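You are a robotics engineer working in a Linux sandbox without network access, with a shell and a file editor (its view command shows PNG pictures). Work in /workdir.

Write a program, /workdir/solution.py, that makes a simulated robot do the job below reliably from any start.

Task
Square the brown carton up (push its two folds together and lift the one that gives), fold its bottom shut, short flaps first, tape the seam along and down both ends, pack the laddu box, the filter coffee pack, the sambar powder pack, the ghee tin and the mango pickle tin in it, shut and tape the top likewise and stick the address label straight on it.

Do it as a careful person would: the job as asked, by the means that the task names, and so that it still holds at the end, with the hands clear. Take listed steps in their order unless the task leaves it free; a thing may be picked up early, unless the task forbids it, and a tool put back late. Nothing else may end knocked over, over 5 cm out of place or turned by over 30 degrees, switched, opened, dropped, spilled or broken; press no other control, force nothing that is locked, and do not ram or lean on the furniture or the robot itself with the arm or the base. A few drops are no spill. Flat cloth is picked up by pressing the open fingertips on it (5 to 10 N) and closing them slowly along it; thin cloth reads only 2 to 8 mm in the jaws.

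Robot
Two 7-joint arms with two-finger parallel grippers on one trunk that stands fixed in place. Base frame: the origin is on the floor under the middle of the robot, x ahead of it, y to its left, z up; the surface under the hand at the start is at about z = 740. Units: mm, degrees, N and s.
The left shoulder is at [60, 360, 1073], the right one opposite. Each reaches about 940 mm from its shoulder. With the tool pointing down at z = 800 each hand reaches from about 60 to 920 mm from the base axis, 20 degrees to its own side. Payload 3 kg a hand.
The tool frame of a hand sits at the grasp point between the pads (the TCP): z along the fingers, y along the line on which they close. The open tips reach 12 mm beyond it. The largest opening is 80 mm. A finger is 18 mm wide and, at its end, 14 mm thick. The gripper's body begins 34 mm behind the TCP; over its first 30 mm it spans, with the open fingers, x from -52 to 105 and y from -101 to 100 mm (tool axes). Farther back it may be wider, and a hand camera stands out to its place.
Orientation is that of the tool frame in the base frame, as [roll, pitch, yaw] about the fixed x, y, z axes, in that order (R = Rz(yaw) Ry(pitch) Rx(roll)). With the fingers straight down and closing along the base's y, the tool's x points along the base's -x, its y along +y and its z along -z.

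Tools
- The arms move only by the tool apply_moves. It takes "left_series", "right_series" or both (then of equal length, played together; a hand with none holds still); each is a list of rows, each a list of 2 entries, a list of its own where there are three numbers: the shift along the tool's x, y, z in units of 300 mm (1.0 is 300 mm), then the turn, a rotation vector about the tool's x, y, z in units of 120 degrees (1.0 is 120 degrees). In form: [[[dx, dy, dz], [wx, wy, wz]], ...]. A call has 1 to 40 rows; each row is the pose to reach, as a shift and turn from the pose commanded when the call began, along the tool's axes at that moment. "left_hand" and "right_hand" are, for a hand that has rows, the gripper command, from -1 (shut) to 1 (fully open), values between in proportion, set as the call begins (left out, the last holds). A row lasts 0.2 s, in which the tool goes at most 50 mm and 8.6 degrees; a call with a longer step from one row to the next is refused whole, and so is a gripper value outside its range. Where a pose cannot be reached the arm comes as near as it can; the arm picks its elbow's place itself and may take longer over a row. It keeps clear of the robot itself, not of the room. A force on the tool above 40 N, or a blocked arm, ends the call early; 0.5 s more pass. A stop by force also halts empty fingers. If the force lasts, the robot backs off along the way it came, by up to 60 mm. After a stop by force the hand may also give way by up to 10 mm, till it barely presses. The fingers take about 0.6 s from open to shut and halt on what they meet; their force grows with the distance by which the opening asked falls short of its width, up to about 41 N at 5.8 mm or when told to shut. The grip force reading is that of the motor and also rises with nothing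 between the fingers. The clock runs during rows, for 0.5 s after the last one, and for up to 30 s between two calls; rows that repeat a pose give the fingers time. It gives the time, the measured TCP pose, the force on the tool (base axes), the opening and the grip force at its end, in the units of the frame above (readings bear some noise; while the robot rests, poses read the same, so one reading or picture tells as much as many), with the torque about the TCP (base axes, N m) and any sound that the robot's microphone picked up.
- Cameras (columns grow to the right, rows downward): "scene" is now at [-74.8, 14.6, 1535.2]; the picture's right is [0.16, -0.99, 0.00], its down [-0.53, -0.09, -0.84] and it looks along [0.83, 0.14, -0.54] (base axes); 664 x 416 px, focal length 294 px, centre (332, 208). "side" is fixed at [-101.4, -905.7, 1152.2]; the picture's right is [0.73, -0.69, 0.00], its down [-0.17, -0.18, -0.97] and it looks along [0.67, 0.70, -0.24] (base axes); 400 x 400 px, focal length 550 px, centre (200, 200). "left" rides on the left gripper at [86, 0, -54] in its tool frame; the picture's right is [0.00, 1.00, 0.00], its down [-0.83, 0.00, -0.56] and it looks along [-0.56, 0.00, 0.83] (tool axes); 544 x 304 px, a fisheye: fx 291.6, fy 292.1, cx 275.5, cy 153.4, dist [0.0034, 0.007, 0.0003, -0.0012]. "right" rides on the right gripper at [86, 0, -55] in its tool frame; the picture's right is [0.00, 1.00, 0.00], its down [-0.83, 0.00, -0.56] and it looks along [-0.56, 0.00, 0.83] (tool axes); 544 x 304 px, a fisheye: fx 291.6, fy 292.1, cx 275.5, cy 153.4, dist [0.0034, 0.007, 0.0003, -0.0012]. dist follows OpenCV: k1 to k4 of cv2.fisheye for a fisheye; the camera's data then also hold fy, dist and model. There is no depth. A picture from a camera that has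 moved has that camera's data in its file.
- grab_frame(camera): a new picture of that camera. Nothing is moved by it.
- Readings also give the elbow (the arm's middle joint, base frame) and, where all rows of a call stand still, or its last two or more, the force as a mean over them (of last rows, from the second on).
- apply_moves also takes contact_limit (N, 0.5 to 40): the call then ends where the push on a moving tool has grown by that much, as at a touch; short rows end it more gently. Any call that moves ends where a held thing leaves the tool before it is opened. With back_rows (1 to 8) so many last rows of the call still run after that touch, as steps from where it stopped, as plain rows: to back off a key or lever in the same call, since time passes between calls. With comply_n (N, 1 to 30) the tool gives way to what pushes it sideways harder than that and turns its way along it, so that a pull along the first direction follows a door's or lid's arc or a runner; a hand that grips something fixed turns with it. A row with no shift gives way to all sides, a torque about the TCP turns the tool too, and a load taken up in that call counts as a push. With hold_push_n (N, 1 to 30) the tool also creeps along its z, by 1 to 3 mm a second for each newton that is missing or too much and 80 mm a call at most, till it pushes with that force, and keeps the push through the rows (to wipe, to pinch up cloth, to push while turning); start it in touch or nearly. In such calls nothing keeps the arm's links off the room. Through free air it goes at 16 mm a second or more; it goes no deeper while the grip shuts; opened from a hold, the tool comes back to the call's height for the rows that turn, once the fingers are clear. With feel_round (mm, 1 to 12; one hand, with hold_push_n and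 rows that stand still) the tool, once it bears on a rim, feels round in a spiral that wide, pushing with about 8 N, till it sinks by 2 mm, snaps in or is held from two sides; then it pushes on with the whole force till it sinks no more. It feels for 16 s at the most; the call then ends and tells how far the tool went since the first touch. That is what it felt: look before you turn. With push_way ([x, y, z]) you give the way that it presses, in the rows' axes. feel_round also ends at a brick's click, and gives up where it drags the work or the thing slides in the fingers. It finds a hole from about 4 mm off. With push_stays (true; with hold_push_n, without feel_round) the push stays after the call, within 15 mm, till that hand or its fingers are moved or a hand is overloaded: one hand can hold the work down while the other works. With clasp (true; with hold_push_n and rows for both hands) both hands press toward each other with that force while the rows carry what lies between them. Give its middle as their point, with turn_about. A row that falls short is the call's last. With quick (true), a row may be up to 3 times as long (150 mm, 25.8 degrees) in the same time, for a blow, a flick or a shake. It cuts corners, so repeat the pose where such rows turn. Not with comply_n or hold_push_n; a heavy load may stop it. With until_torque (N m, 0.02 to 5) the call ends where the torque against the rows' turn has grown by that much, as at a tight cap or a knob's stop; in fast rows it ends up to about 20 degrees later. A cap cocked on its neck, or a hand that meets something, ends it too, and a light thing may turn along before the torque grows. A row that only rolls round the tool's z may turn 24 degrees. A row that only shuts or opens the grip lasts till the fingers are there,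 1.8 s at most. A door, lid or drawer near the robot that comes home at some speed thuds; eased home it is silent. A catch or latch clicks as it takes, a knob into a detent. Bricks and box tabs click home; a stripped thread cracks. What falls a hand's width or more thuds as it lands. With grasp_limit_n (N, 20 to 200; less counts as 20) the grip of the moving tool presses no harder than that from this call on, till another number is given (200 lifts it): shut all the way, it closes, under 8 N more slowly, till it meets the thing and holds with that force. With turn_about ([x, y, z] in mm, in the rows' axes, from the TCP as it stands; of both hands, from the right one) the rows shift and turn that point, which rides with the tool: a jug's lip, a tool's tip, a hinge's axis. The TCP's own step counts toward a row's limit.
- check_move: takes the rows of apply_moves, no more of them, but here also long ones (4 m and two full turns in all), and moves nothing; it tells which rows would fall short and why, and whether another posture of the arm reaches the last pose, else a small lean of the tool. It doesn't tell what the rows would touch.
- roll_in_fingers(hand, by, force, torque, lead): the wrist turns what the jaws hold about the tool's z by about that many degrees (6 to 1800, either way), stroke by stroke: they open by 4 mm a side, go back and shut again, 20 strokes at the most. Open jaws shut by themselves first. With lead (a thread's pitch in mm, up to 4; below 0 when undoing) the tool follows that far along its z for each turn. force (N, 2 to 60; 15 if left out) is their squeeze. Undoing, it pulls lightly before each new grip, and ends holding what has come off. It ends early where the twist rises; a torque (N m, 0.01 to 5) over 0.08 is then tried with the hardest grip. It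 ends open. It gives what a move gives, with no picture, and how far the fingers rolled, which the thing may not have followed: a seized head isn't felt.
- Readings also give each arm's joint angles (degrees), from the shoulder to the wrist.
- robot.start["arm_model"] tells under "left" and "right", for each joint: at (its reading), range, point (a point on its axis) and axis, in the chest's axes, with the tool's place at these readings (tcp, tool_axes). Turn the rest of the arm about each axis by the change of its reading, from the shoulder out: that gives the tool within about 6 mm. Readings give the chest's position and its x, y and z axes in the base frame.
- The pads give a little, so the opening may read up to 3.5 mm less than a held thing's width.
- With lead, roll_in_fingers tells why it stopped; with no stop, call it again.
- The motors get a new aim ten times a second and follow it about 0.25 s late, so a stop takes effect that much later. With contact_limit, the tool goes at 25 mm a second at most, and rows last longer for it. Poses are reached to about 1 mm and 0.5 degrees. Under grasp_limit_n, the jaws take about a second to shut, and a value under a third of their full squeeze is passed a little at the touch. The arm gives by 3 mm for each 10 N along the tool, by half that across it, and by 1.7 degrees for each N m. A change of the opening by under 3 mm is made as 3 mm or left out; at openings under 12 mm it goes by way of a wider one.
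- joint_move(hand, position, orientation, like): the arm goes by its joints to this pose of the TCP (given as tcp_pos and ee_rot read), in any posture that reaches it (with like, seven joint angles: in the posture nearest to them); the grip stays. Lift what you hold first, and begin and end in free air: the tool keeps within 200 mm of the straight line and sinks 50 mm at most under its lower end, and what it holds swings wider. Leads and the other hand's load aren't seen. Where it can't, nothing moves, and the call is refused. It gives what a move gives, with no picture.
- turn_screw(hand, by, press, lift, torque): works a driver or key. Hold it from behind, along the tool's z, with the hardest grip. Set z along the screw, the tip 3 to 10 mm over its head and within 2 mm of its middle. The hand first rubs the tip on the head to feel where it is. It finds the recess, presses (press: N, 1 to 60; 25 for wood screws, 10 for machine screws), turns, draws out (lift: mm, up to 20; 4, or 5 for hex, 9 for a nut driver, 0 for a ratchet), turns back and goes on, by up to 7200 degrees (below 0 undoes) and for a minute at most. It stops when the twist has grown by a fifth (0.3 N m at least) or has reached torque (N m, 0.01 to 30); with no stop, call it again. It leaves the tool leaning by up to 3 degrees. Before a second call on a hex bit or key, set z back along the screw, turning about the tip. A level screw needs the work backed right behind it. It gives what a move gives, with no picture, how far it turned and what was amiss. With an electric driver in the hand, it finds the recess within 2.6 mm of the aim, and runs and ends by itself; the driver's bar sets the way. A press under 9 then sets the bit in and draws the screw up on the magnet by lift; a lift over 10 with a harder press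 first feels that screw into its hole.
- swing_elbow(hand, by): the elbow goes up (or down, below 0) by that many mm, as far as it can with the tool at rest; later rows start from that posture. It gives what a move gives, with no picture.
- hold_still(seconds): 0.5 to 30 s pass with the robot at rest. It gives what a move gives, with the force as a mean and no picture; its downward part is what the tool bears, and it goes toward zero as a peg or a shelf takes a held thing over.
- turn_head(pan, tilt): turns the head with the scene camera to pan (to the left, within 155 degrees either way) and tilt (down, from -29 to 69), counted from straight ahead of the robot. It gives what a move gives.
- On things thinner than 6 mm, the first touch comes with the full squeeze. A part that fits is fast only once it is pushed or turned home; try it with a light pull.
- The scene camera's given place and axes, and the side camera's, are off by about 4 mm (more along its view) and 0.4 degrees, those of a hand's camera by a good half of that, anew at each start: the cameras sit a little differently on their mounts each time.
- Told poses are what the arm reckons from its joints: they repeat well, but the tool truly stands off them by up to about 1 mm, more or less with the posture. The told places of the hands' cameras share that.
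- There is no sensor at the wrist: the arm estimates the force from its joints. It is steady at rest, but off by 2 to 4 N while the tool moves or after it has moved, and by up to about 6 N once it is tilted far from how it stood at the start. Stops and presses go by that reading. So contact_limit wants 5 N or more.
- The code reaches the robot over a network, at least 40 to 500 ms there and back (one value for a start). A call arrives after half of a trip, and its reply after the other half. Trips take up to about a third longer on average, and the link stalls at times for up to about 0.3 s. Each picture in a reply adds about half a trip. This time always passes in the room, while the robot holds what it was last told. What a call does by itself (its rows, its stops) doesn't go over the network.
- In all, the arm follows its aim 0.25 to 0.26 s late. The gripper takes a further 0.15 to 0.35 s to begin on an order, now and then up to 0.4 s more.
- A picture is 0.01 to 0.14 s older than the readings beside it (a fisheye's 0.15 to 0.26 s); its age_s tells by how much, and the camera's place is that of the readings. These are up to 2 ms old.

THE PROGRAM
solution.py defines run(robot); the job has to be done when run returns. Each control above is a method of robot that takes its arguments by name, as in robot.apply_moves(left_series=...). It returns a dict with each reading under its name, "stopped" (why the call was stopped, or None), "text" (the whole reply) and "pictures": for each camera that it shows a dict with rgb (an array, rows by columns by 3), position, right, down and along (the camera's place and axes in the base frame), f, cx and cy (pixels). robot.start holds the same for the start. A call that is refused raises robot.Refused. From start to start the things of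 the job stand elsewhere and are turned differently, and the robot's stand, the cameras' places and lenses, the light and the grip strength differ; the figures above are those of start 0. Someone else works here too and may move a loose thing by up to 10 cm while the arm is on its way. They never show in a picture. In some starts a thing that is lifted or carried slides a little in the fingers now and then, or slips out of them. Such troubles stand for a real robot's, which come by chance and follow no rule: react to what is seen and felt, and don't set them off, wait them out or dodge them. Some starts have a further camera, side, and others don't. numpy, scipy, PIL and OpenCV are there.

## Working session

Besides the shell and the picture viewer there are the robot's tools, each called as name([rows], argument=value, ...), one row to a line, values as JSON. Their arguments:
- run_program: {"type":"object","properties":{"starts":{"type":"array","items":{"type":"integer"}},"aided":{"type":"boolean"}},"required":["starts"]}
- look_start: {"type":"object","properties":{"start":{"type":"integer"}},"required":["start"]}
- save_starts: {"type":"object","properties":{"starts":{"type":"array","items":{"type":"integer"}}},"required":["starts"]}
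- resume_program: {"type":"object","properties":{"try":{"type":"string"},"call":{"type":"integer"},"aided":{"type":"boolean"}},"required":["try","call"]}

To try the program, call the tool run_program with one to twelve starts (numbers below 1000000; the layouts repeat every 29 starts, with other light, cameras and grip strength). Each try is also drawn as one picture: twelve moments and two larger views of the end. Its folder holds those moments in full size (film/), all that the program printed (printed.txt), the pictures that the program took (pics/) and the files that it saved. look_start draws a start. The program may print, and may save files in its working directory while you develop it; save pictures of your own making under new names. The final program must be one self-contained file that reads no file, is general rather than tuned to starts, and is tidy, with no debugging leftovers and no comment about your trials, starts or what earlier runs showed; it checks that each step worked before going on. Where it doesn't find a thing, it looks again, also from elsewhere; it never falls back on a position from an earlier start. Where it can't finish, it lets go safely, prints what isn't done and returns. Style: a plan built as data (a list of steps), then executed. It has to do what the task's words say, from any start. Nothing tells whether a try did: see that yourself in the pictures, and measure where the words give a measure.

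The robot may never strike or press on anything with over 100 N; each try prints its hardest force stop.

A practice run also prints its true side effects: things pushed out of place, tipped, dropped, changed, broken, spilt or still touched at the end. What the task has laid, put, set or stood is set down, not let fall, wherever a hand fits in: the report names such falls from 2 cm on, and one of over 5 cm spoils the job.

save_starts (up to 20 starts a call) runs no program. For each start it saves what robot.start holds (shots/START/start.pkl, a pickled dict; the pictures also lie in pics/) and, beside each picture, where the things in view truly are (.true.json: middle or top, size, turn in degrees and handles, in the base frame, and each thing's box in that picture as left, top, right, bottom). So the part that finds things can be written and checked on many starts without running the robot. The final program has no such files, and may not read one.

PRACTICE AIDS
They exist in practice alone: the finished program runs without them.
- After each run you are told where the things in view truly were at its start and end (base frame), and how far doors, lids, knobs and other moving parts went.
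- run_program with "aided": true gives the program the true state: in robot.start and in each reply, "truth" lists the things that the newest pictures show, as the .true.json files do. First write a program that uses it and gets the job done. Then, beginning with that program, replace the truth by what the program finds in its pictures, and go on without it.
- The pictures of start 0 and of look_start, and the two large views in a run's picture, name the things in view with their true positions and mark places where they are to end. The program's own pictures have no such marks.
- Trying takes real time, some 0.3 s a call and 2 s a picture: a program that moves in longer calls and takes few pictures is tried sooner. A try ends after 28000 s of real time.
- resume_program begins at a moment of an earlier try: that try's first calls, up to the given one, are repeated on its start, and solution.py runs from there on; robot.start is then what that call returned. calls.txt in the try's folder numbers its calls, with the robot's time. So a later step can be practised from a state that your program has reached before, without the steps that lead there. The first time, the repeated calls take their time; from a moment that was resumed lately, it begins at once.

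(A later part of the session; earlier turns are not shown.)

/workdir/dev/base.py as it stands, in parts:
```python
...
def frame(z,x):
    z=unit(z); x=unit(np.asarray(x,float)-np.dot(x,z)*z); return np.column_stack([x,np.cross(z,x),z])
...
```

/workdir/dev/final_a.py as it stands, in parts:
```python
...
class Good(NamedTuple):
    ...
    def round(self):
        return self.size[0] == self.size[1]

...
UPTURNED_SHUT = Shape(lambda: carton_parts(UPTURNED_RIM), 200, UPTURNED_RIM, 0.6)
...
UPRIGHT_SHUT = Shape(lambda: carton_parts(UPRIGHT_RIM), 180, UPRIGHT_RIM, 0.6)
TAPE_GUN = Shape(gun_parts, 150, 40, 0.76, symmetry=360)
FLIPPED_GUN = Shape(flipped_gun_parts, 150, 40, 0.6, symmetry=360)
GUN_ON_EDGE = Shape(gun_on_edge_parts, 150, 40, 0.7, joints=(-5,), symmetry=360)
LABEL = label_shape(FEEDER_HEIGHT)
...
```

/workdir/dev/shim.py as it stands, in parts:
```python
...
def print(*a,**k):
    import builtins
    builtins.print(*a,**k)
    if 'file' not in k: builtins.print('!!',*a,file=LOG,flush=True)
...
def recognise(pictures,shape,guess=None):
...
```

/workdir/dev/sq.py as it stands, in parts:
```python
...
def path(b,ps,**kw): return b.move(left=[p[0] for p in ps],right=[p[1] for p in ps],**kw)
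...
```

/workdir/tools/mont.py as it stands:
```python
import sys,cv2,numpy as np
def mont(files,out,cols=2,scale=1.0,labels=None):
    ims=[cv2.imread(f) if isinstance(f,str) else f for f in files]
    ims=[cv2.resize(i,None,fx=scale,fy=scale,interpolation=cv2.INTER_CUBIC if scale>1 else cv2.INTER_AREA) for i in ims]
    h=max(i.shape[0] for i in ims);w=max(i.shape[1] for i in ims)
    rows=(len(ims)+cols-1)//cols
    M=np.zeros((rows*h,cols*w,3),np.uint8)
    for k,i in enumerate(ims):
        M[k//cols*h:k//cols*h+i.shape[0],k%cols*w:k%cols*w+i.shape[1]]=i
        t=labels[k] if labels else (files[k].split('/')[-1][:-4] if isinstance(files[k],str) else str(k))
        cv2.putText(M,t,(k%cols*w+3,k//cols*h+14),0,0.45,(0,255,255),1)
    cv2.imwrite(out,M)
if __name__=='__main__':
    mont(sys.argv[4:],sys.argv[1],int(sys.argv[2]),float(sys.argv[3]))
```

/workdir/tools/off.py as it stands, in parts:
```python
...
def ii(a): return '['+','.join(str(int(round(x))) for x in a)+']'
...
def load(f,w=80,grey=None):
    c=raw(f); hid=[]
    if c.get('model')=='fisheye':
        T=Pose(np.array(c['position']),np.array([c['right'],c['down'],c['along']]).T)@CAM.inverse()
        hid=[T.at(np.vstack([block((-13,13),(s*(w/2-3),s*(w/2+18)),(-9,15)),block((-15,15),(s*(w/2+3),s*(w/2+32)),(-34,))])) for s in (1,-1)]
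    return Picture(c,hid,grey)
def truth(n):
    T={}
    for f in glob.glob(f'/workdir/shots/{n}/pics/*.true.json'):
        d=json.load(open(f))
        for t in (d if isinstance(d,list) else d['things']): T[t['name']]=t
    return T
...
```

View /workdir/v/a.png

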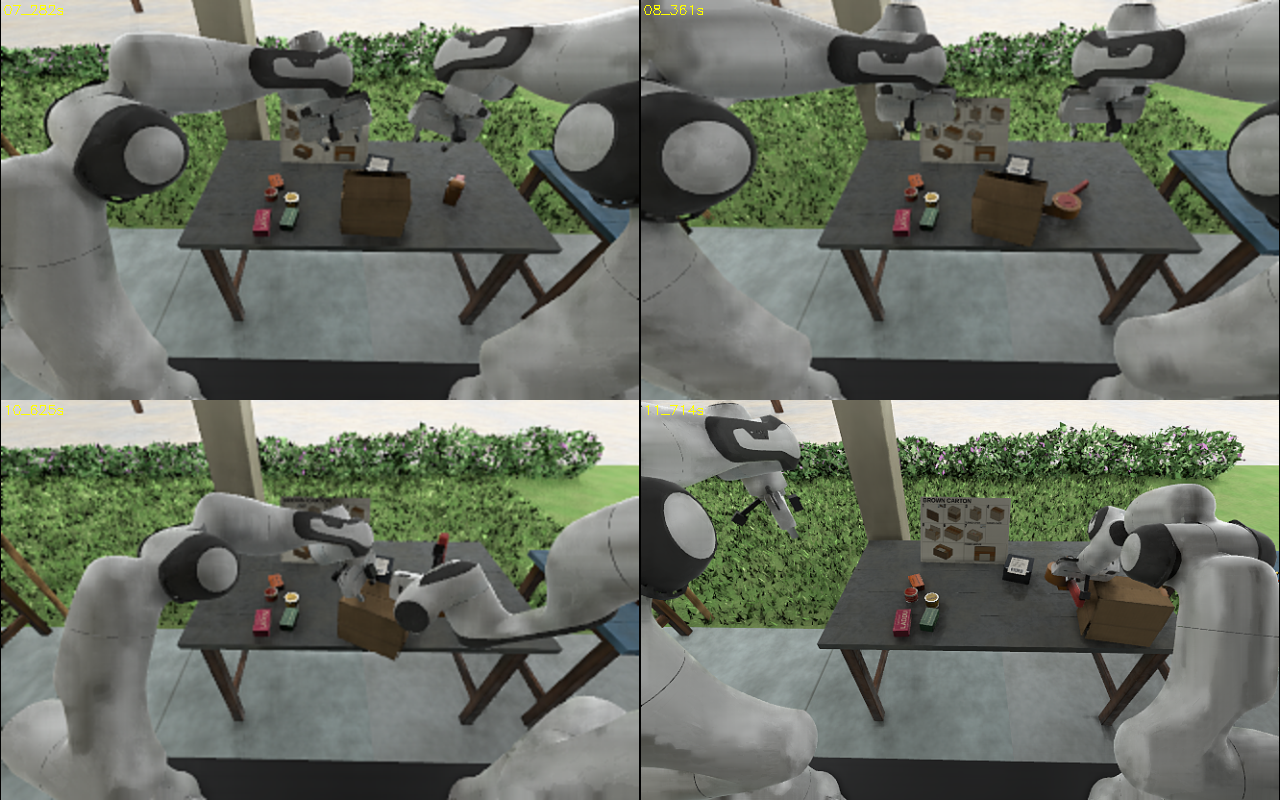

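```bash
cd /workdir; sed -n 95,225p runs/132_start1421/calls.txt | awk '{printf "%s %s %s | ", $1,$2,substr($4,1,5)}'; echo; cat tools/off.py; cat src/e_looking.py; cat res.sh; cat dev/runner.py; cat mk.sh
```

```text
95 222.4 apply | 96 222.7 grab_ | 97 224.8 apply | 98 225.1 grab_ | 99 228.1 apply | 100 228.5 grab_ | 101 231.0 apply | 102 233.0 apply | 103 235.7 apply | 104 238.5 apply | 105 238.9 grab_ | 106 240.4 apply | 107 246.9 apply | 108 250.8 apply | 109 252.8 apply | 110 254.5 apply | 111 257.0 apply | 112 259.0 apply | 113 260.5 apply | 114 261.5 apply | 115 264.6 joint | 116 269.3 joint | 117 270.5 joint | 118 271.8 joint | 119 273.5 apply | 120 273.8 grab_ | 121 274.3 grab_ | 122 282.0 apply | 123 282.4 grab_ | 124 282.9 grab_ | 125 286.8 apply | 126 289.1 apply | 127 289.4 grab_ | 128 294.0 apply | 129 297.6 apply | 130 301.9 apply | 131 303.5 apply | 132 307.0 joint | 133 309.6 joint | 134 312.3 apply | 135 312.6 grab_ | 136 313.1 grab_ | 137 323.2 apply | 138 323.5 grab_ | 139 324.0 grab_ | 140 327.9 apply | 141 330.9 apply | 142 331.2 grab_ | 143 335.9 apply | 144 339.9 apply | 145 342.6 apply | 146 348.0 apply | 147 350.2 apply | 148 355.4 joint | 149 358.1 joint | 150 360.6 apply | 151 361.0 grab_ | 152 361.4 grab_ | 153 371.3 apply | 154 371.6 grab_ | 155 372.1 grab_ | 156 374.8 apply | 157 375.2 grab_ | 158 375.7 grab_ | 159 379.4 apply | 160 382.4 apply | 161 382.7 grab_ | 162 387.5 apply | 163 391.5 apply | 164 394.2 apply | 165 397.0 apply | 166 399.3 apply | 167 404.6 joint | 168 407.3 joint | 169 409.9 apply | 170 410.3 grab_ | 171 410.8 grab_ | 172 420.0 apply | 173 420.4 grab_ | 174 420.9 grab_ | 175 425.4 apply | 176 427.7 apply | 177 428.1 grab_ | 178 431.4 apply | 179 434.1 apply | 180 438.4 apply | 181 444.6 apply | 182 451.6 apply | 183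 455.1 apply | 184 463.9 apply | 185 466.9 apply | 186 468.5 apply | 187 470.5 apply | 188 473.5 apply | 189 478.8 joint | 190 480.8 joint | 191 483.1 apply | 192 483.4 grab_ | 193 483.9 grab_ | 194 494.6 apply | 195 495.0 grab_ | 196 495.4 grab_ | 197 501.1 apply | 198 504.3 apply | 199 506.5 apply | 200 510.5 joint | 201 512.5 joint | 202 514.3 apply | 203 514.6 grab_ | 204 515.1 grab_ | 205 519.8 apply | 206 525.4 apply | 207 527.5 apply | 208 527.9 grab_ | 209 530.9 apply | 210 531.3 grab_ | 211 534.0 apply | 212 536.0 apply | 213 538.8 apply | 214 541.3 apply | 215 541.6 grab_ | 216 543.9 apply | 217 547.7 apply | 218 550.6 apply | 219 552.2 apply | 220 554.9 apply | 221 556.8 apply | 222 560.0 apply | 223 563.8 joint | 224 566.1 joint | 225 567.2 joint | 
import sys,glob,json,pickle,time,os
sys.path.insert(0,'/workdir/tools')
from mont import mont
for f in sorted(glob.glob('/workdir/src/[a-y]_*.py')): exec(compile(open(f).read(),f,'exec'))
np.set_printoptions(precision=1,suppress=True,linewidth=200)
def ii(a): return '['+','.join(str(int(round(x))) for x in a)+']'
def raw(f):
    c=json.load(open(f+'.json')); c['rgb']=cv2.imread(f+'.png')[:,:,::-1]; return c
CAM=Pose(vec(86,0,-54.5),np.column_stack([Y,vec(-.826,0,-.5635),vec(-.5635,0,.826)]))
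def load(f,w=80,grey=None):
    c=raw(f); hid=[]
    if c.get('model')=='fisheye':
        T=Pose(np.array(c['position']),np.array([c['right'],c['down'],c['along']]).T)@CAM.inverse()
        hid=[T.at(np.vstack([block((-13,13),(s*(w/2-3),s*(w/2+18)),(-9,15)),block((-15,15),(s*(w/2+3),s*(w/2+32)),(-34,))])) for s in (1,-1)]
    return Picture(c,hid,grey)
def truth(n):
    T={}
    for f in glob.glob(f'/workdir/shots/{n}/pics/*.true.json'):
        d=json.load(open(f))
        for t in (d if isinstance(d,list) else d['things']): T[t['name']]=t
    return T
def draw(pic,shape,s,step=1.0,margin=30):
    v=Overhead(pic,s.frame.at(vec(0,0,shape.height)),shape.reach+margin,step)
    im=cv2.cvtColor(v.hsv,cv2.COLOR_HSV2BGR); im=np.clip(im*80,0,255).astype(np.uint8); im[~v.seen]//=3
    parts=shape.parts(*(s.joints or shape.joints))
    for col in {c for c,_ in parts}:
        m=v.outline([s.frame.at(p) for c,p in parts if c==col]); cv2.drawContours(im,cv2.findContours(m,cv2.RETR_LIST,1)[0],-1,(255,255,0),1)
    return im
def run_dir(n=None):
    if n is None: return sorted(glob.glob('/workdir/runs/*'))[-1]
    a,_,b=str(n).partition(':'); return sorted(glob.glob(f'/workdir/runs/{int(a):03d}_start'+(b or '*')))[-1]
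def rpic(R,n):
    f=glob.glob(f'{R}/p{n:03d}_*.json')[0][:-5]; c=json.load(open(f+'.json'))
    return load(f,c['w'],np.array(c['grey'],np.float32) if c['grey'] else None)
def rtruth(R,n): return {t['name']:t for t in json.load(open(f'{R}/truth_{n:03d}.json'))}

# ------------------------------------------------------------------- looking

FLAT_SPOT = spot(672, -160, -10)
BOTTOM_SPOT = spot(658, -182, -4)
WORK_SPOT = spot(660, -190, -14)
TOP_SPOT = spot(668, -135, -2)
LOOKOUTS = [{hand: pose.moved(*shift) for hand, pose in HOME.items()}
            for shift in ((0, 0, 0), (-70, -130, 30), (-60, -260, 0), (70, 110, 0))]


class Held(NamedTuple):
    """A thing in a hand, its width in the jaws, and the hand's pose that puts it back."""
    name: str
    width: float
    origin: Pose


class Job:
    """The robot and what is known of the work."""

    def __init__(self, robot):
        self.body = Body(robot)
        self.places = {}  # where each thing was last seen
        self.shapes = {}  # and how it looked
        self.holding = {}  # what each hand holds
        self.dropped = {}  # what has slipped out, and where it had been taken from
        self.missed = set()  # the things that the jaws did not get round
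        self.taped = set()  # the heights of the taped seams

    def pictures(self, cameras, sought):
        """New pictures in which to look for things. The gun's hub looks like a tin, so it is masked out."""
        gun = self.places.get("tape gun")
        hidden = [] if gun is None or "tape gun" in sought else [gun.at(solid) for _, solid in gun_parts()]
        return [self.body.picture(camera, hidden) for camera in cameras]


def search_table(job, sought):
    """Find things from above, going on to further lookouts; sought lists by name the shapes that each may show."""
    body, missing = job.body, set(sought)
    body.go_home()
    for lookout in LOOKOUTS:
        body.move(**lookout, jaws=80)
        pictures = job.pictures(HANDS + ("scene",) * (lookout is LOOKOUTS[-1]), sought)
        for name in sorted(missing):
            sightings = [(found, shape) for picture in pictures for shape in sought[name]
                         if (found := recognise([picture], shape))]
            if sightings:
                found, shape = max(sightings, key=lambda pair: pair[0].match * pair[0].seen)
                job.places[name], job.shapes[name] = found.frame, shape
                missing.remove(name)
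        if not missing:
            return
    raise Trouble("cannot find the " + " or the ".join(missing))


def sight(job, name, shape, views):
    """Look at a thing from views(its frame), a pose for each hand by name, following it if it has moved."""
    body = job.body
    for _ in range(4):
        expected = job.places[name]
        poses = {hand: drawn_in(hand, pose) for hand, pose in views(expected).items()}
        body.move(**poses)
        for hand in poses:
            body.take_stock(hand)
        found = recognise(job.pictures(poses, [name]), shape, expected)
        if found is None:
            break
        job.places[name], job.shapes[name] = found.frame, shape
        if np.linalg.norm(found.frame.p - expected.p) < 30:
            return found
    raise Lost(name, shape)


def sight_carton(job, shape, hands=HANDS):
    def views(frame):
        top = frame.at(vec(0, 0, shape.height))
        distance = {FLAT: 380, TUBE: 330}.get(shape, 290)
        bank = 20 * (len(hands) - 1)
        return {hand: viewing(top + 60 * side * Y, distance, 0, 24, -bank * side)
                for hand, side in zip(HANDS, (1, -1)) if hand in hands}

    return sight(job, "carton", shape, views)


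def expect_carton(job, place, shape, complaint):
    """See that a step has left the carton in this shape at about this place."""
    job.places["carton"] = place
    try:
        sight_carton(job, shape)
    except Lost:
        raise Trouble(complaint) from None


def survey(job):
    search_table(job, {"tape gun": [TAPE_GUN]})
    search_table(job, {"carton": [FLAT], "address label": [LABEL], **{good.name: [good.shape] for good in GOODS}})
#!/bin/bash
# res.sh run 'step words' ['stop words'] : prepare a resume; res.sh - - 'stop words' only sets the stop
cd /workdir; python3 - "$@" <<'P'
import sys,glob,json,re
exec(open('/workdir/tools/off.py').read()); exec(open('/workdir/src/z_plan.py').read()); cfg={}
if sys.argv[1]!='-':
    R=run_dir(sys.argv[1]); n,name=[l.strip().split(' ',1) for l in open(R+'/marks.txt') if sys.argv[2] in l][0]
    name=[s.name for s in PLAN if os.environ['FIRST'] in s.name][0] if 'FIRST' in os.environ else name
    cfg=dict(state=f'{R}/state_{int(n):03d}.pkl',first=name); print(R.split('/')[-1],n,name)
if len(sys.argv)>3: cfg['stop']=[s.name for s in PLAN if sys.argv[3] in s.name][0]
json.dump(cfg,open('/workdir/dev/cfg.json','w'))
P
def run(robot):
    job,cfg,first=begin(robot); names=[s.name for s in PLAN]
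    global let_go
    _let_go=let_go
    def let_go(job): snap(); _let_go(job)
    for step in PLAN[names.index(first) if first else 0:]:
        mark(job,step.name)
        if step.name==cfg.get('stop'): snap(); return
        try:
            if not carry_out(job,step._replace(tries=min(step.tries,cfg.get('tries',9)))): log('FAIL',step.name); snap(); return
        except Exception as e:
            log('FAIL',traceback.format_exc(limit=-4)); snap(); return
        if step.name==names[0]: note({k[:5]:ii([*v.p[:2],v.yaw]) for k,v in job.places.items()})
    mark(job,'end'); snap()
#!/bin/bash
# mk.sh [experiment] : solution.py = src + shim + runner or experiment
cd /workdir; cat src/[a-z]_*.py dev/shim.py dev/${1:-runner}.py > solution.py; python3 -m py_compile solution.py
```

```bash
cd /workdir; P=runs/132_start1421/pics; python3 tools/mont.py v/a.png 4 0.6 $P/134_right.png $P/152_right.png $P/156_right.png $P/159_right.png $P/169_right.png $P/173_right.png $P/176_right.png $P/191_right.png $P/194_right.png $P/198_right.png $P/209_right.png $P/216_right.png $P/234_right.png $P/246_right.png $P/250_right.png $P/253_right.png $P/258_right.png $P/276_right.png $P/281_right.png $P/292_right.png
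cat > /tmp/a.py <<'E'
exec(open('/workdir/tools/off.py').read())
P='/workdir/runs/132_start1421/pics/'
for f in sorted(glob.glob(P+'*_right.png')):
    n=int(os.path.basename(f)[:3])
    if n<120 or n>290: continue
    pic=load(f[:-4])
    c=recognise([pic],UPTURNED_SHUT)
    out=[n, 'carton', (ii([*c.frame.p[:2],c.frame.yaw]),round(c.match,2)) if c else None]
    for nm,s in (('gun',TAPE_GUN),('flip',FLIPPED_GUN),('edge',GUN_ON_EDGE)):
        g=recognise([pic],s)
        if g: out+= [nm, ii([*g.frame.p[:2],g.frame.yaw]),round(g.match,2)]
    print(*out)
E
python3 /tmp/a.py
```

```text
124 carton ('[654,-178,-3]', np.float32(0.85)) gun [746,-544,11] 0.92 edge [733,-523,34] 0.84
126 carton ('[655,-176,-3]', np.float32(0.84)) gun [746,-543,11] 0.92 edge [732,-523,35] 0.84
128 carton None gun [748,-539,12] 0.88
134 carton None
152 carton ('[656,-173,-4]', np.float32(0.83)) edge [828,-556,148] 0.84
156 carton ('[656,-174,-4]', np.float32(0.82)) edge [823,-555,149] 0.83
159 carton None edge [825,-551,148] 0.89
169 carton ('[656,-173,-4]', np.float32(0.8)) gun [905,-450,130] 0.87
173 carton ('[656,-174,-4]', np.float32(0.78))
176 carton None gun [906,-447,130] 0.93
188 carton ('[632,-153,-17]', np.float32(0.78)) gun [777,-434,130] 0.89
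191 carton ('[633,-154,-17]', np.float32(0.77)) gun [777,-436,130] 0.88
194 carton ('[633,-155,-17]', np.float32(0.79)) gun [778,-436,130] 0.87
198 carton None gun [777,-431,130] 0.93
209 carton ('[606,-144,-28]', np.float32(0.75)) gun [729,-427,130] 0.9
212 carton ('[605,-147,-28]', np.float32(0.77)) gun [729,-429,130] 0.9
216 carton None gun [729,-425,130] 0.92
234 carton ('[604,-142,-30]', np.float32(0.78)) gun [757,-546,-15] 0.89
237 carton ('[605,-145,-29]', np.float32(0.81)) gun [756,-548,-15] 0.86
246 carton ('[588,-177,-28]', np.float32(0.81))
250 carton ('[580,-191,-28]', np.float32(0.88))
253 carton None gun [760,-543,-15] 0.88
258 carton None
273 carton ('[589,-175,-28]', np.float32(0.79)) gun [731,-545,41] 0.92
276 carton ('[589,-178,-28]', np.float32(0.81))
281 carton ('[580,-192,-28]', np.float32(0.87)) gun [731,-547,41] 0.88 edge [712,-530,65] 0.79
283 carton None gun [735,-541,41] 0.87
288 carton None
```

View /workdir/v/a.png

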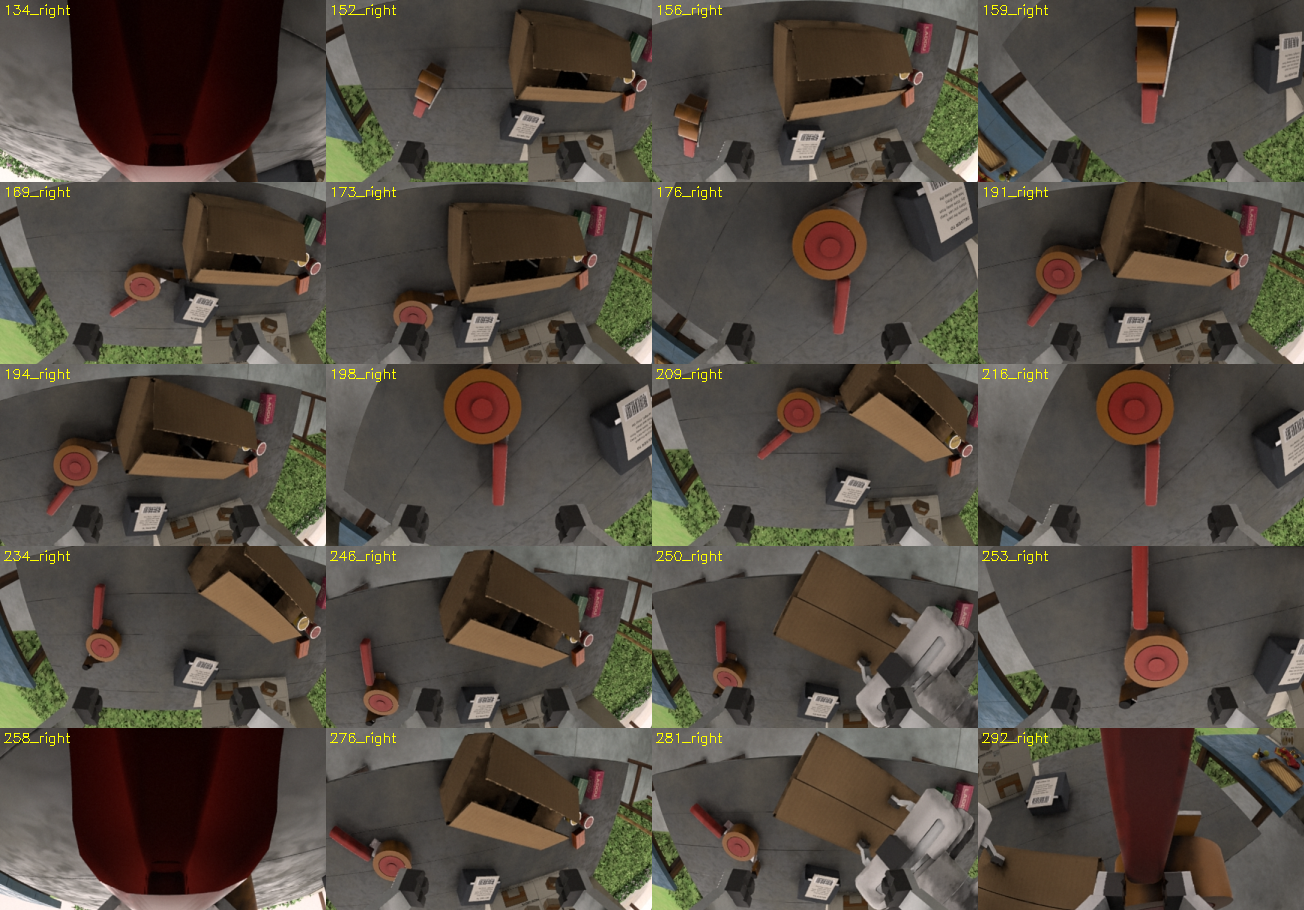

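```bash
cd /workdir; cat > tools/ends.py <<'E'
import sys,glob,cv2,numpy as np,os
# the last picture that each try took of the label, and the ends of the top tape
rows=[]
for R in sorted(glob.glob(f'/workdir/runs/{int(sys.argv[1]):03d}_start*')):
    im=cv2.imread(R+'/film.png'); a=im[620:980,640:1280]; b=im[690:900,190:560]
    a=cv2.resize(a,(373,210),interpolation=cv2.INTER_AREA); t=np.hstack([b,a])
    cv2.putText(t,R.split('start')[-1],(4,16),0,.6,(0,255,255),2); rows.append(t)
rows+= [np.zeros_like(rows[0])]*(len(rows)%2)
cv2.imwrite('/workdir/v/a.png',np.vstack([np.hstack(rows[i:i+2]) for i in range(0,len(rows),2)]))
E
python3 tools/ends.py 132; cat src/j_label.py; cat dev/refetch.py; head -c 600 dev/cases.json; cat runs/132_start1376/printed.txt
```

```text
# --------------------------------------------------------------------- label

LABEL_HAND = axes(rot(Y, 55) @ X, Y)
LABEL_ASIDE = -32


def under_label(along, height, opening):
    """In the label's frame: the lower fingertip along mm past its near edge and height above it."""
    tip = vec(along - 57, 0, FEEDER_HEIGHT + height)
    return Pose(tip - LABEL_HAND @ vec(0, -opening / 2, 12), LABEL_HAND)


def clear_lane(job):
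    """Push the carton to the left until the hand has room behind the label."""
    frame = sight_carton(job, UPRIGHT_SHUT).frame
    label = job.places["address label"]
    corners = label.local(frame.at(block((-79, 79), (-114,), (0,))))
    distance = (75 - corners[:, 1].min()) / cos(frame.yaw - label.yaw)
    if distance > 0:
        shove(job, distance)


def peel_label(job):
    """Slip a finger under the label's free end, pinch it and lift the label off its feeder."""
    body = job.body
    body.move(left=ASIDE)
    label = sight(job, "address label", LABEL,
                  lambda frame: {"right": viewing(frame.at(vec(0, 0, FEEDER_HEIGHT)), 230, 0, 42)}).frame
    body.move(right=label @ under_label(-15, 110, 40), jaws=40)
    body.move(right=label @ under_label(-15, -20, 40), mm=15)
    body.move(right=[label @ under_label(12, -20, 40), label @ under_label(14, 2, 40)], mm=4)
    body.move(right=label @ under_label(18, 8, 16), jaws=16, mm=3)
    held = under_label(23, 12, 0)
    body.move(right=label @ held, jaws=0, mm=2, hold=3)
    body.move(right=[label @ held.moved(*shift) for shift in ((0, 0, 25), (-20, 0, 60), (-40, 0, 120))], mm=5)
    body.move(right=label @ held.moved(-40, 0, 200), mm=20)
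    if fit([body.picture("right")], LABEL, label).match > LABEL.least_match:
        raise Trouble("the label has stayed on its feeder")


def sight_stuck_label(job):
    """The frames of the carton and of the label on its top."""
    found = sight_carton(job, UPRIGHT_SHUT)
    label = fit(found.pictures, STUCK_LABEL, found.frame @ spot(LABEL_ASIDE, 0, 90, 0))
    note('label', found.frame.local(label.frame.p), wrap(label.frame.yaw - found.frame.yaw, 180), label.match)
    if label.match < STUCK_LABEL.least_match:
        raise Trouble("the label is not on the carton")
    return found.frame, label.frame


def stick_label(job):
    """Lay the label lengthwise on the near half of the top; the left hand pins it while the right one lets go."""
    body = job.body
    clear_lane(job)
    top = sight_carton(job, UPRIGHT_SHUT).frame.moved(z=STUCK_LABEL.height)
    peel_label(job)

    def laying(y, height):
        return top @ Pose(vec(LABEL_ASIDE, y, height), rot(Z, 90) @ LABEL_HAND)

    def pinning(y, height):
        return top @ holding_down(LABEL_ASIDE, y, height, 55)

    body.move(right=laying(11, 140), mm=20)
    body.move(right=[laying(*step) for step in ((11, 94), (-2, 83), (-17, 70), (-33, 48), (-41, 32))], mm=4)
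    body.move(left=[pinning(150, 150), pinning(54, 35)], jaws=30)
    body.move(left=[pinning(42, 8), pinning(42, -9)], mm=4)
    body.grip("right", 10)
    body.move(right=laying(-70, 30), mm=3)
    body.move(right=[laying(-130, 70), laying(-130, 150)], mm=15)
    body.move(left=[pinning(42, 30), pinning(100, 170)], mm=20)
    body.go_home()
    sight_stuck_label(job)


def press_label(job):
    """Dab the label down all over, and see that it lies straight."""
    body = job.body
    _, label = sight_stuck_label(job)
    turn = rot(Z, wrap(label.yaw - 90, 180) + 90) @ DOWN
    dabs = [Pose(label.at(vec(x, 0, STUCK_LABEL.height + 12)), turn) for x in (0, 24, 46, -24, -46)]
    body.move(left=ASIDE, right=dabs[0].moved(z=60), jaws={"right": 34})
    body.move(right=[dab.moved(z=z) for dab in dabs for z in (12, 2, -4, -4, 12)], mm=5)
    body.move(right=dabs[-1].moved(z=200))
    body.go_home()
    carton, label = sight_stuck_label(job)
    body.move(**HOME, jaws=80)
    if abs(wrap(label.yaw - carton.yaw, 90)) > 6:
        raise Trouble("the label is not straight")
def run(robot):
    global bare_stretches
    import glob
    clock=robot.start['clock']; job=Job(Proxy(robot)); JOB[0]=job; body=job.body; bare_stretches=lambda *a: []
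    R,call=min(json.load(open('/workdir/dev/cases.json')),key=lambda c:abs(float(open(f'/workdir/runs/{c[0]}/calls.txt').read().split('\n')[c[1]-1].split()[1])-clock))
    st=pickle.load(open([f for f in sorted(glob.glob(f'/workdir/runs/{R}/state_*.pkl')) if int(f[-7:-4])<=call][-1],'rb'))
    vars(job).update(undump(st['job'])); body.grey=st['body']['grey']; CNT[0]=call; log(R,call)
    home=job.places['tape gun']; job.dropped['tape gun']=home@GUN_GRIP
    let_go(job); ok=carry_out(job,PLAN[5]._replace(tries=3)); g=job.places['tape gun']; log('   RESULT',ok,ii([*home.local(g.p)[:2],g.yaw-home.yaw]))
[["123_start116",218],["123_start130",309],["123_start122",409],["123_start119",277],["123_start129",399]]
Trouble in 'clear the work area': the fingers do not get round the laddu box
Trouble in 'tape the bottom': the tape gun is not to be seen at its place
Trouble in 'stick the label on': the arm stopped: stopped in row 3 (right hand): the force on the tool passed its limit at 40 N (the readings are from after the stop); the commanded pose is now the measured one
The carton is packed, taped and labelled.
```

View /workdir/v/a.png

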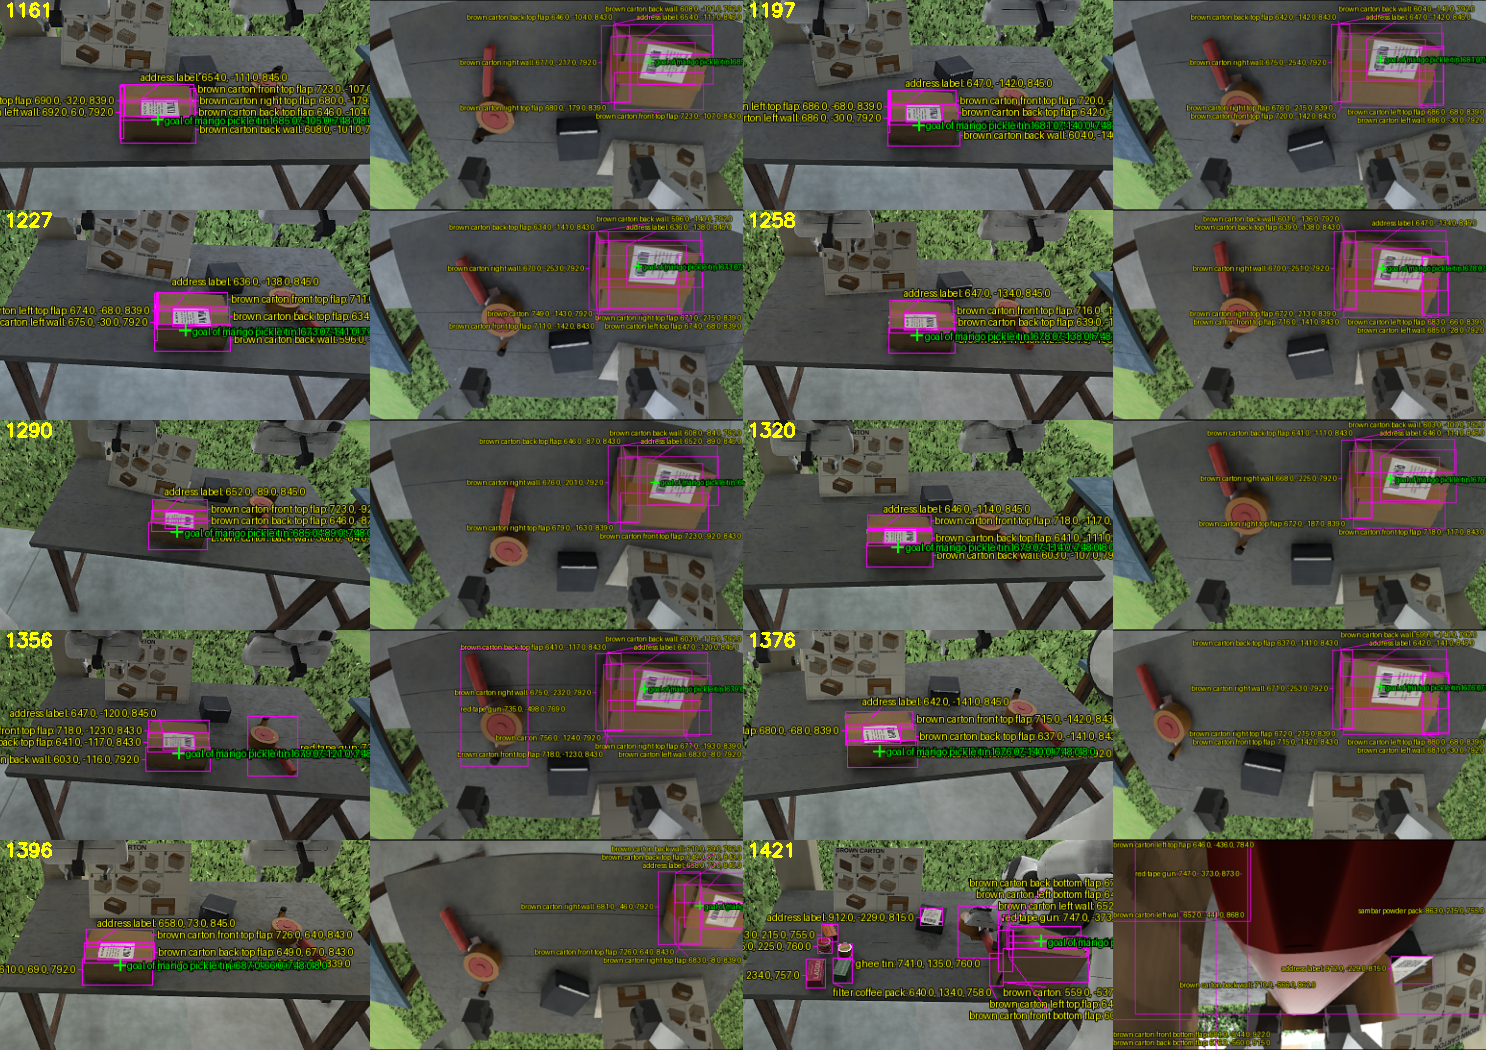

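```bash
cd /workdir; R=runs/132_start1376; tail -75 $R/calls.txt | awk '{printf "%s %s %s | ", $1,$2,substr($4,1,5)}'; echo; ls $R/pics/*.png | tail -22 | xargs -n1 basename | tr '\n' ' '; cat > /tmp/a.py <<'E'
exec(open('/workdir/tools/off.py').read())
P='/workdir/runs/132_start1376/pics/'
fs=sorted(glob.glob(P+'*_right.png'))
for f in fs[:3]+fs[-11:]:
    n=int(os.path.basename(f)[:3])
    pic=load(f[:-4])
    out=[n]
    for nm,s in (('carton',UPRIGHT_SHUT),('gun',TAPE_GUN),('label',LABEL)):
        g=recognise([pic],s)
        if g: out+= [nm, ii([*g.frame.p[:2],g.frame.yaw]),round(g.match,2)]
    print(*out)
mont('/workdir/v/a.png',3,0.8,fs[-11:-2]) if 0 else None
print(' '.join(fs[-11:-2]))
E
python3 /tmp/a.py | tee /tmp/o.txt | head -n -1; python3 tools/mont.py v/a.png 3 0.8 $(tail -1 /tmp/o.txt)
```

```text
495 1180.2 apply | 496 1182.8 apply | 497 1186.6 joint | 498 1189.1 joint | 499 1191.7 apply | 500 1192.0 grab_ | 501 1192.5 grab_ | 502 1196.1 apply | 503 1196.4 grab_ | 504 1196.9 grab_ | 505 1201.0 apply | 506 1203.6 apply | 507 1203.9 grab_ | 508 1204.3 grab_ | 509 1206.3 apply | 510 1206.6 grab_ | 511 1207.1 grab_ | 512 1210.8 apply | 513 1213.2 apply | 514 1213.5 grab_ | 515 1217.5 apply | 516 1220.1 apply | 517 1223.5 apply | 518 1225.3 apply | 519 1226.6 apply | 520 1228.2 apply | 521 1229.2 apply | 522 1231.3 apply | 523 1234.9 apply | 524 1237.9 joint | 525 1240.6 joint | 526 1243.3 apply | 527 1243.5 grab_ | 528 1244.0 grab_ | 529 1245.4 apply | 530 1245.7 grab_ | 531 1246.1 grab_ | 532 1250.6 apply | 533 1253.1 apply | 534 1253.4 grab_ | 535 1257.9 apply | 536 1261.2 apply | 537 1264.6 apply | 538 1266.3 apply | 539 1267.9 apply | 540 1274.1 apply | 541 1275.7 apply | 542 1276.0 grab_ | 543 1280.7 apply | 544 1288.3 apply | 545 1293.3 apply | 546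 1296.7 apply | 547 1298.8 apply | 548 1301.6 apply | 549 1304.5 apply | 550 1308.1 apply | 551 1311.6 joint | 552 1313.6 joint | 553 1316.1 apply | 554 1316.5 grab_ | 555 1316.9 grab_ | 556 1318.2 apply | 557 1318.5 grab_ | 558 1318.9 grab_ | 559 1323.4 apply | 560 1332.2 apply | 561 1341.0 apply | 562 1342.6 apply | 563 1344.4 apply | 564 1347.1 joint | 565 1349.6 joint | 566 1352.2 apply | 567 1352.5 grab_ | 568 1352.9 grab_ | 569 1355.7 apply | 
548_right.png 558_left.png 559_right.png 561_left.png 562_right.png 565_left.png 566_right.png 568_left.png 569_right.png 572_right.png 586_left.png 587_right.png 589_left.png 590_right.png 593_right.png 601_right.png 614_left.png 615_right.png 617_left.png 618_right.png 627_left.png 628_right.png 0 carton [622,-330,26] 0.66 gun [711,-754,9] 0.87 label [913,-454,-13] 0.97
5 gun [709,-753,9] 0.89 label [910,-453,-14] 0.94
11 gun [709,-753,9] 0.89 label [910,-453,-13] 0.95
562
566 carton [672,-141,-3] 0.93 label [678,423,0] 0.54
569 carton [672,-140,-3] 0.93 label [678,423,0] 0.55
572 label [911,-451,-14] 0.97
587 carton [672,-141,-3] 0.92 label [678,421,0] 0.55
590 carton [672,-141,-3] 0.93 label [678,421,-1] 0.55
593 label [908,-450,-14] 0.97
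601 label [777,-828,84] 0.66
615 carton [672,-143,-3] 0.7 label [647,-129,89] 0.63
618 carton [672,-143,-3] 0.71 label [649,-120,82] 0.6
628 carton [672,-144,-3] 0.71 label [653,-114,87] 0.55
```

View /workdir/v/a.png

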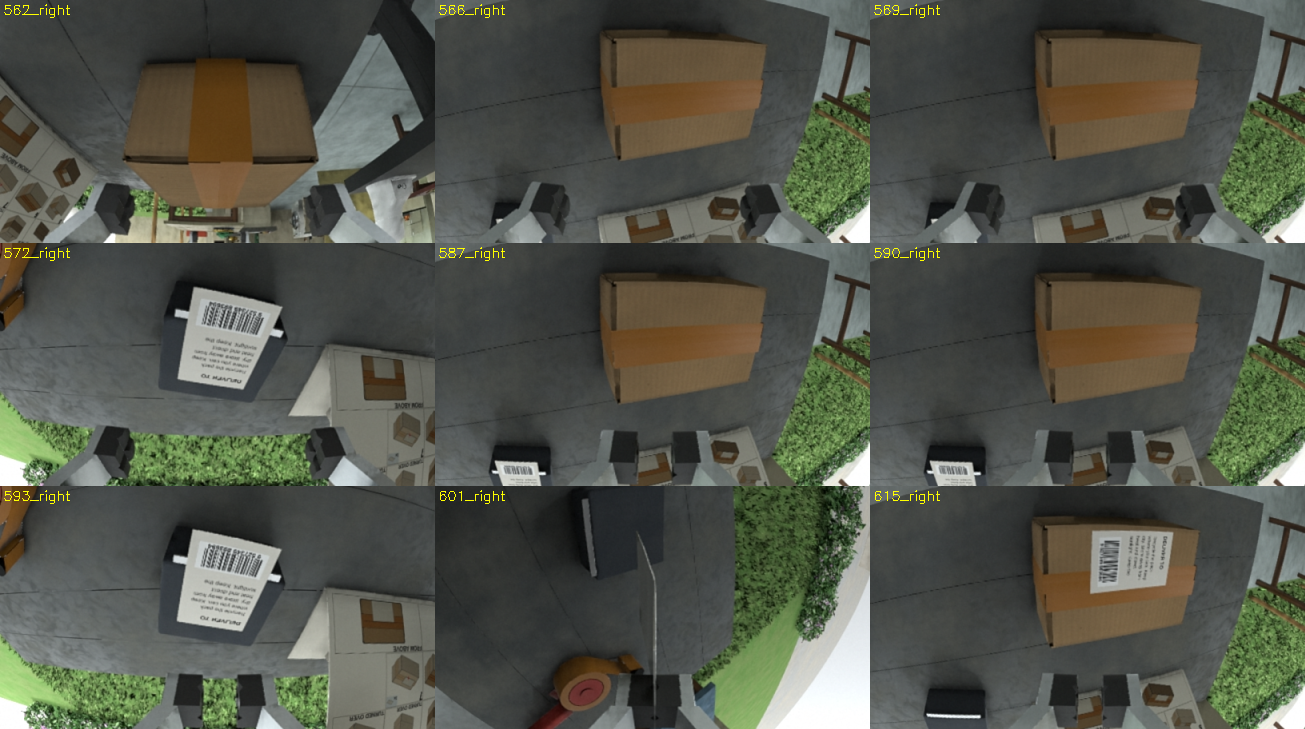

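```bash
cd /workdir; grep -n "def axes" -A6 src/a_geometry.py; grep -n "FEEDER\|^LABEL\|def label" -A3 src/c_things.py | head -60; python3 - <<'E'
exec(open('/workdir/tools/off.py').read())
print(sorted(os.listdir('/workdir/shots'),key=int))
T=truth(13)
for k,v in T.items():
    if 'label' in k: print(k,{a:b for a,b in v.items() if a!='box'})
E
grep -h "stick the label" runs/1[12][0-9]_*/printed.txt runs/13*/printed.txt | cut -c1-120 | sort | uniq -c | sort -rn | head; cat dev/shim.py
```

```text
56:def axes(z, x):
57-    """The orientation with this z axis and about this x axis."""
58-    z = unit(z)
59-    x = unit(x - np.dot(x, z) * z)
60-    return np.column_stack([x, np.cross(z, x), z])
61-
62-
7:FEEDER_HEIGHT = 75
8-
9-
10-class Good(NamedTuple):
--
85:def label_shape(height):
86-    return Shape(lambda: [(PAPER, block((-57, 57), (-38, 38), (height,)))], 70, height, 0.4)
87-
88-
--
100:LABEL = label_shape(FEEDER_HEIGHT)
101-STUCK_LABEL = label_shape(UPRIGHT_RIM + 2)
['0', '1', '2', '3', '4', '5', '6', '7', '8', '9', '10', '11', '12', '13', '14', '15', '16', '17', '18', '19', '20', '21', '22', '23', '24', '25', '26', '27', '28']
address label {'name': 'address label', 'centre': [914.0, -451.0, 815.0], 'size': [76.0, 114.0, 0.0], 'yaw': -103.0, 'tilt': 0, 'foot_top_z': [814.0, 816.0]}
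      2 Trouble in 'stick the label on': the arm stopped: stopped in row 3 (right hand): the force on the tool passed its limit 
      1 Not done: tape the bottom; turn the carton upright; spread the top flaps; pack the laddu box; pack the filter coffee pac

# ---- development shim
import pickle,json,time,os,traceback,sys
np.set_printoptions(precision=1,suppress=True,linewidth=200)
LOG=open('log.txt','w'); TR={}; CNT=[0]
def log(*a): print(*a,file=LOG,flush=True)
def ii(a): return '['+','.join(str(int(round(x))) for x in a)+']'
def angs():
    c=TR.get('brown carton')
    s=f"C{ii(c['centre'])}{c['yaw']+90:.0f}"+(f"t{c['tilt']}" if c['tilt'] not in(0,90) else '')+' ' if c else ''
    return s+' '.join(''.join(w[0] for w in n.split()[2:])+f"={t['now']:.0f}" for n,t in sorted(FRESH.items()) if 'now' in t and abs(t['now'])>2 and abs(t['now']-90)>1.5 and 'back wall' not in n and 'right wall' not in n)
FRESH={}; LAST={}; CFG=json.load(open("/workdir/dev/cfg.json"))
def moves():
    s=''
    for n,t in FRESH.items():
        if 'carton' in n: continue
        p=np.array(t['centre']); o=LAST.get(n)
        if o is None or np.linalg.norm(p-o[0])>3 or t['tilt']!=o[1]:
            if o is not None: s+=f" {n.split()[0][:3]}{ii(p)}{t['yaw']:.0f}"+(f"t{t['tilt']}" if t['tilt'] else '')
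            LAST[n]=(p,t['tilt'])
    return s
class Proxy:
    def __init__(s,r): s._r=r; s.start=r.start; s.Refused=r.Refused
    def __getattr__(s,name):
        def call(**kw):
            try: r=getattr(s._r,name)(**kw)
            except s.Refused as e: log('REFUSED',name,e); raise
            CNT[0]+=1
            if 'truth' in r and name=='grab_frame' : FRESH.clear(); FRESH.update({t['name']:t for t in r['truth']}); TR.update(FRESH)
            elif 'truth' in r: FRESH.clear(); FRESH.update({t['name']:t for t in r['truth']}); TR.update(FRESH)
            if name=='joint_move': h=kw['hand']; log(f"#{CNT[0]} J{h[0]}",ii(r[h+'_joint angles']),r['stopped'] or '')
            if name=='grab_frame' and 'truth' in r: json.dump(r['truth'],open(f'truth_{CNT[0]:03d}.json','w'))
            if name=='grab_frame':
                p=r['pictures'][kw['camera']]; nm=f"p{CNT[0]:03d}_{kw['camera']}"; cv2.imwrite(nm+'.png',p['rgb'][:,:,::-1])
                d={k:np.asarray(v).tolist() for k,v in p.items() if k!='rgb'}; b=JOB[0].body; d['grey']=np.asarray(b.grey.get(kw['camera'],[])).tolist(); d['w']=b.reply.get(kw['camera']+'_grip_width',80); json.dump(d,open(nm+'.json','w'))
            return r
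        return call
Body.force=lambda s,hand: vec(*s.reply[hand+"_force"])
_play=Body.play
def play(s,rows,options):
    t=time.time(); n=CNT[0]
    try: return _play(s,rows,options)
    finally:
        if CNT[0]>n:
            r=s.reply; line=f"#{CNT[0]}"
            for h in HANDS:
                F=s.force(h)
                if h not in rows[0]:
                    if np.linalg.norm(F)>8: line+=f" ({h[0]}F{ii(F)})"
                    continue
                P=s.pose(h); e,ea=P.gap(rows[-1][h])
                line+=f" {h[0].upper()}{ii(P.p)}"+(f" e{ii(P.p-rows[-1][h].p)}/{ea:.0f}" if e>3 or ea>1.5 else '')+(f" F{ii(F)}" if np.linalg.norm(F)>4 else '')+(f" w{s.width(h):.1f}"+(f" g{r[h+'_gripper_force']:.0f}" if options.get(h+'_hand')==-1 else '') if h+'_hand' in options or h in JOB[0].holding else '')+(f" q{ii(r[h+'_joint angles'])}" if ea>4 or e>12 or CFG.get("q") else '')
            extra=[l for l in r['text'].split('\n') if not l.startswith(('clock','left_','right_','chest','head ','head:','pictures','truth','left joints','right joints','stops so','stopped in'))]
            log(line,'|',angs()+moves(),(r['stopped'] or '')[:90],*[e[:160].replace('rip, ','r') for e in extra])
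Body.play=play
_fit=fit
def fit(pictures,shape,guess,*a,**k):
    s=_fit(pictures,shape,guess,*a,**k); FITS.append(s); return s
FITS=[]; JOB=[None]
def note(*a): log('  ',*a)
def print(*a,**k):
    import builtins
    builtins.print(*a,**k)
    if 'file' not in k: builtins.print('!!',*a,file=LOG,flush=True)
def snap(cams=('scene','side')):
    for c in cams:
        try: JOB[0].body.robot.grab_frame(camera=c)
        except Exception as e: pass
def dump(o):
    if isinstance(o,Shape): return ('Shape',([k for k,v in globals().items() if v is o]+[None])[0])
    if isinstance(o,Pose): return ('Pose',o.p,o.R)
    if isinstance(o,Held): return ('Held',)+tuple(dump(x) for x in o)
    if isinstance(o,dict): return {k:dump(v) for k,v in o.items()}
    return o
def undump(o):
    if isinstance(o,tuple) and o and isinstance(o[0],str) and o[0]=='Shape': return globals().get(o[1])
    if isinstance(o,tuple) and o and isinstance(o[0],str) and o[0] in('Pose','Held'): return globals()[o[0]](*[undump(x) for x in o[1:]])
    if isinstance(o,dict): return {k:undump(v) for k,v in o.items()}
    return o
def mark(job,name):
    log(f'=== {name} @{CNT[0]} t={job.body.reply["clock"]:.0f} real={time.time()-T0:.0f}')
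    st=dict(n=CNT[0],TR=TR,job=dump({k:v for k,v in vars(job).items() if k!='body'}),body=dump({k:v for k,v in vars(job.body).items() if k not in('robot','reply')}))
    pickle.dump(st,open(f'state_{CNT[0]:03d}.pkl','wb')); open('marks.txt','a').write(f'{CNT[0]} {name}\n')
T0=time.time()
def begin(robot):
    job=Job(Proxy(robot)); JOB[0]=job; cfg=json.load(open('/workdir/dev/cfg.json')); first=None
    if robot.start['clock']>0:
        st=pickle.load(open(cfg['state'],'rb')); CNT[0]=st['n']; TR.update(st['TR']); vars(job).update(undump(st['job'])); vars(job.body).update(undump(st['body'])); first=cfg['first']; job.shapes.setdefault('carton',UPRIGHT_SPREAD if 'pack' in first else FLAT)
    return job,cfg,first
_recognise=recognise
def carton_truth(shape):
    c=FRESH.get('brown carton')
    if c is None: return None
    F=spot(*c['centre'][:2],wrap(c['yaw']+90,180))
    if shape is FLAT: return F@spot(0,-75,0,0)
    if shape is TUBE: return F
    return F@spot(77 if shape in(UPTURNED_OPEN,UPTURNED_SHUT) else -77,0,0,0)
def recognise(pictures,shape,guess=None):
    FITS.clear(); f=_recognise(pictures,shape,guess)
    name=[k for k,v in globals().items() if v is shape] or [g.name for g in GOODS if g.colour==shape.parts()[0][0]] or ['address label']; name=name[0]
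    if guess is None: return f
    if f is None: note('see',name,'NONE',[(ii(x.frame.p[:2]),round(float(x.match),2),round(x.seen,2)) for x in FITS[-2:]]); return f
    t=FRESH.get({'LABEL':'address label'}.get(name,name)); F=spot(*t['centre'][:2],t['yaw']+90*('label' in t['name'])) if t else (carton_truth(shape) if name.isupper() and name not in('TAPE_GUN','LABEL') else None)
    d=np.linalg.norm(f.frame.p-guess.p)
    note('see',name,ii(f.frame.p[:2]),f'{f.frame.yaw:.1f}',ii(f.joints) if f.joints else '',f'm{f.match:.2f} s{f.seen:.2f}',f"err{F.local(f.frame.p)[:2]} {wrap(f.frame.yaw-F.yaw,180):.1f}" if F else '',f'MOVED {d:.0f}' if d>25 else '')
    return f
```

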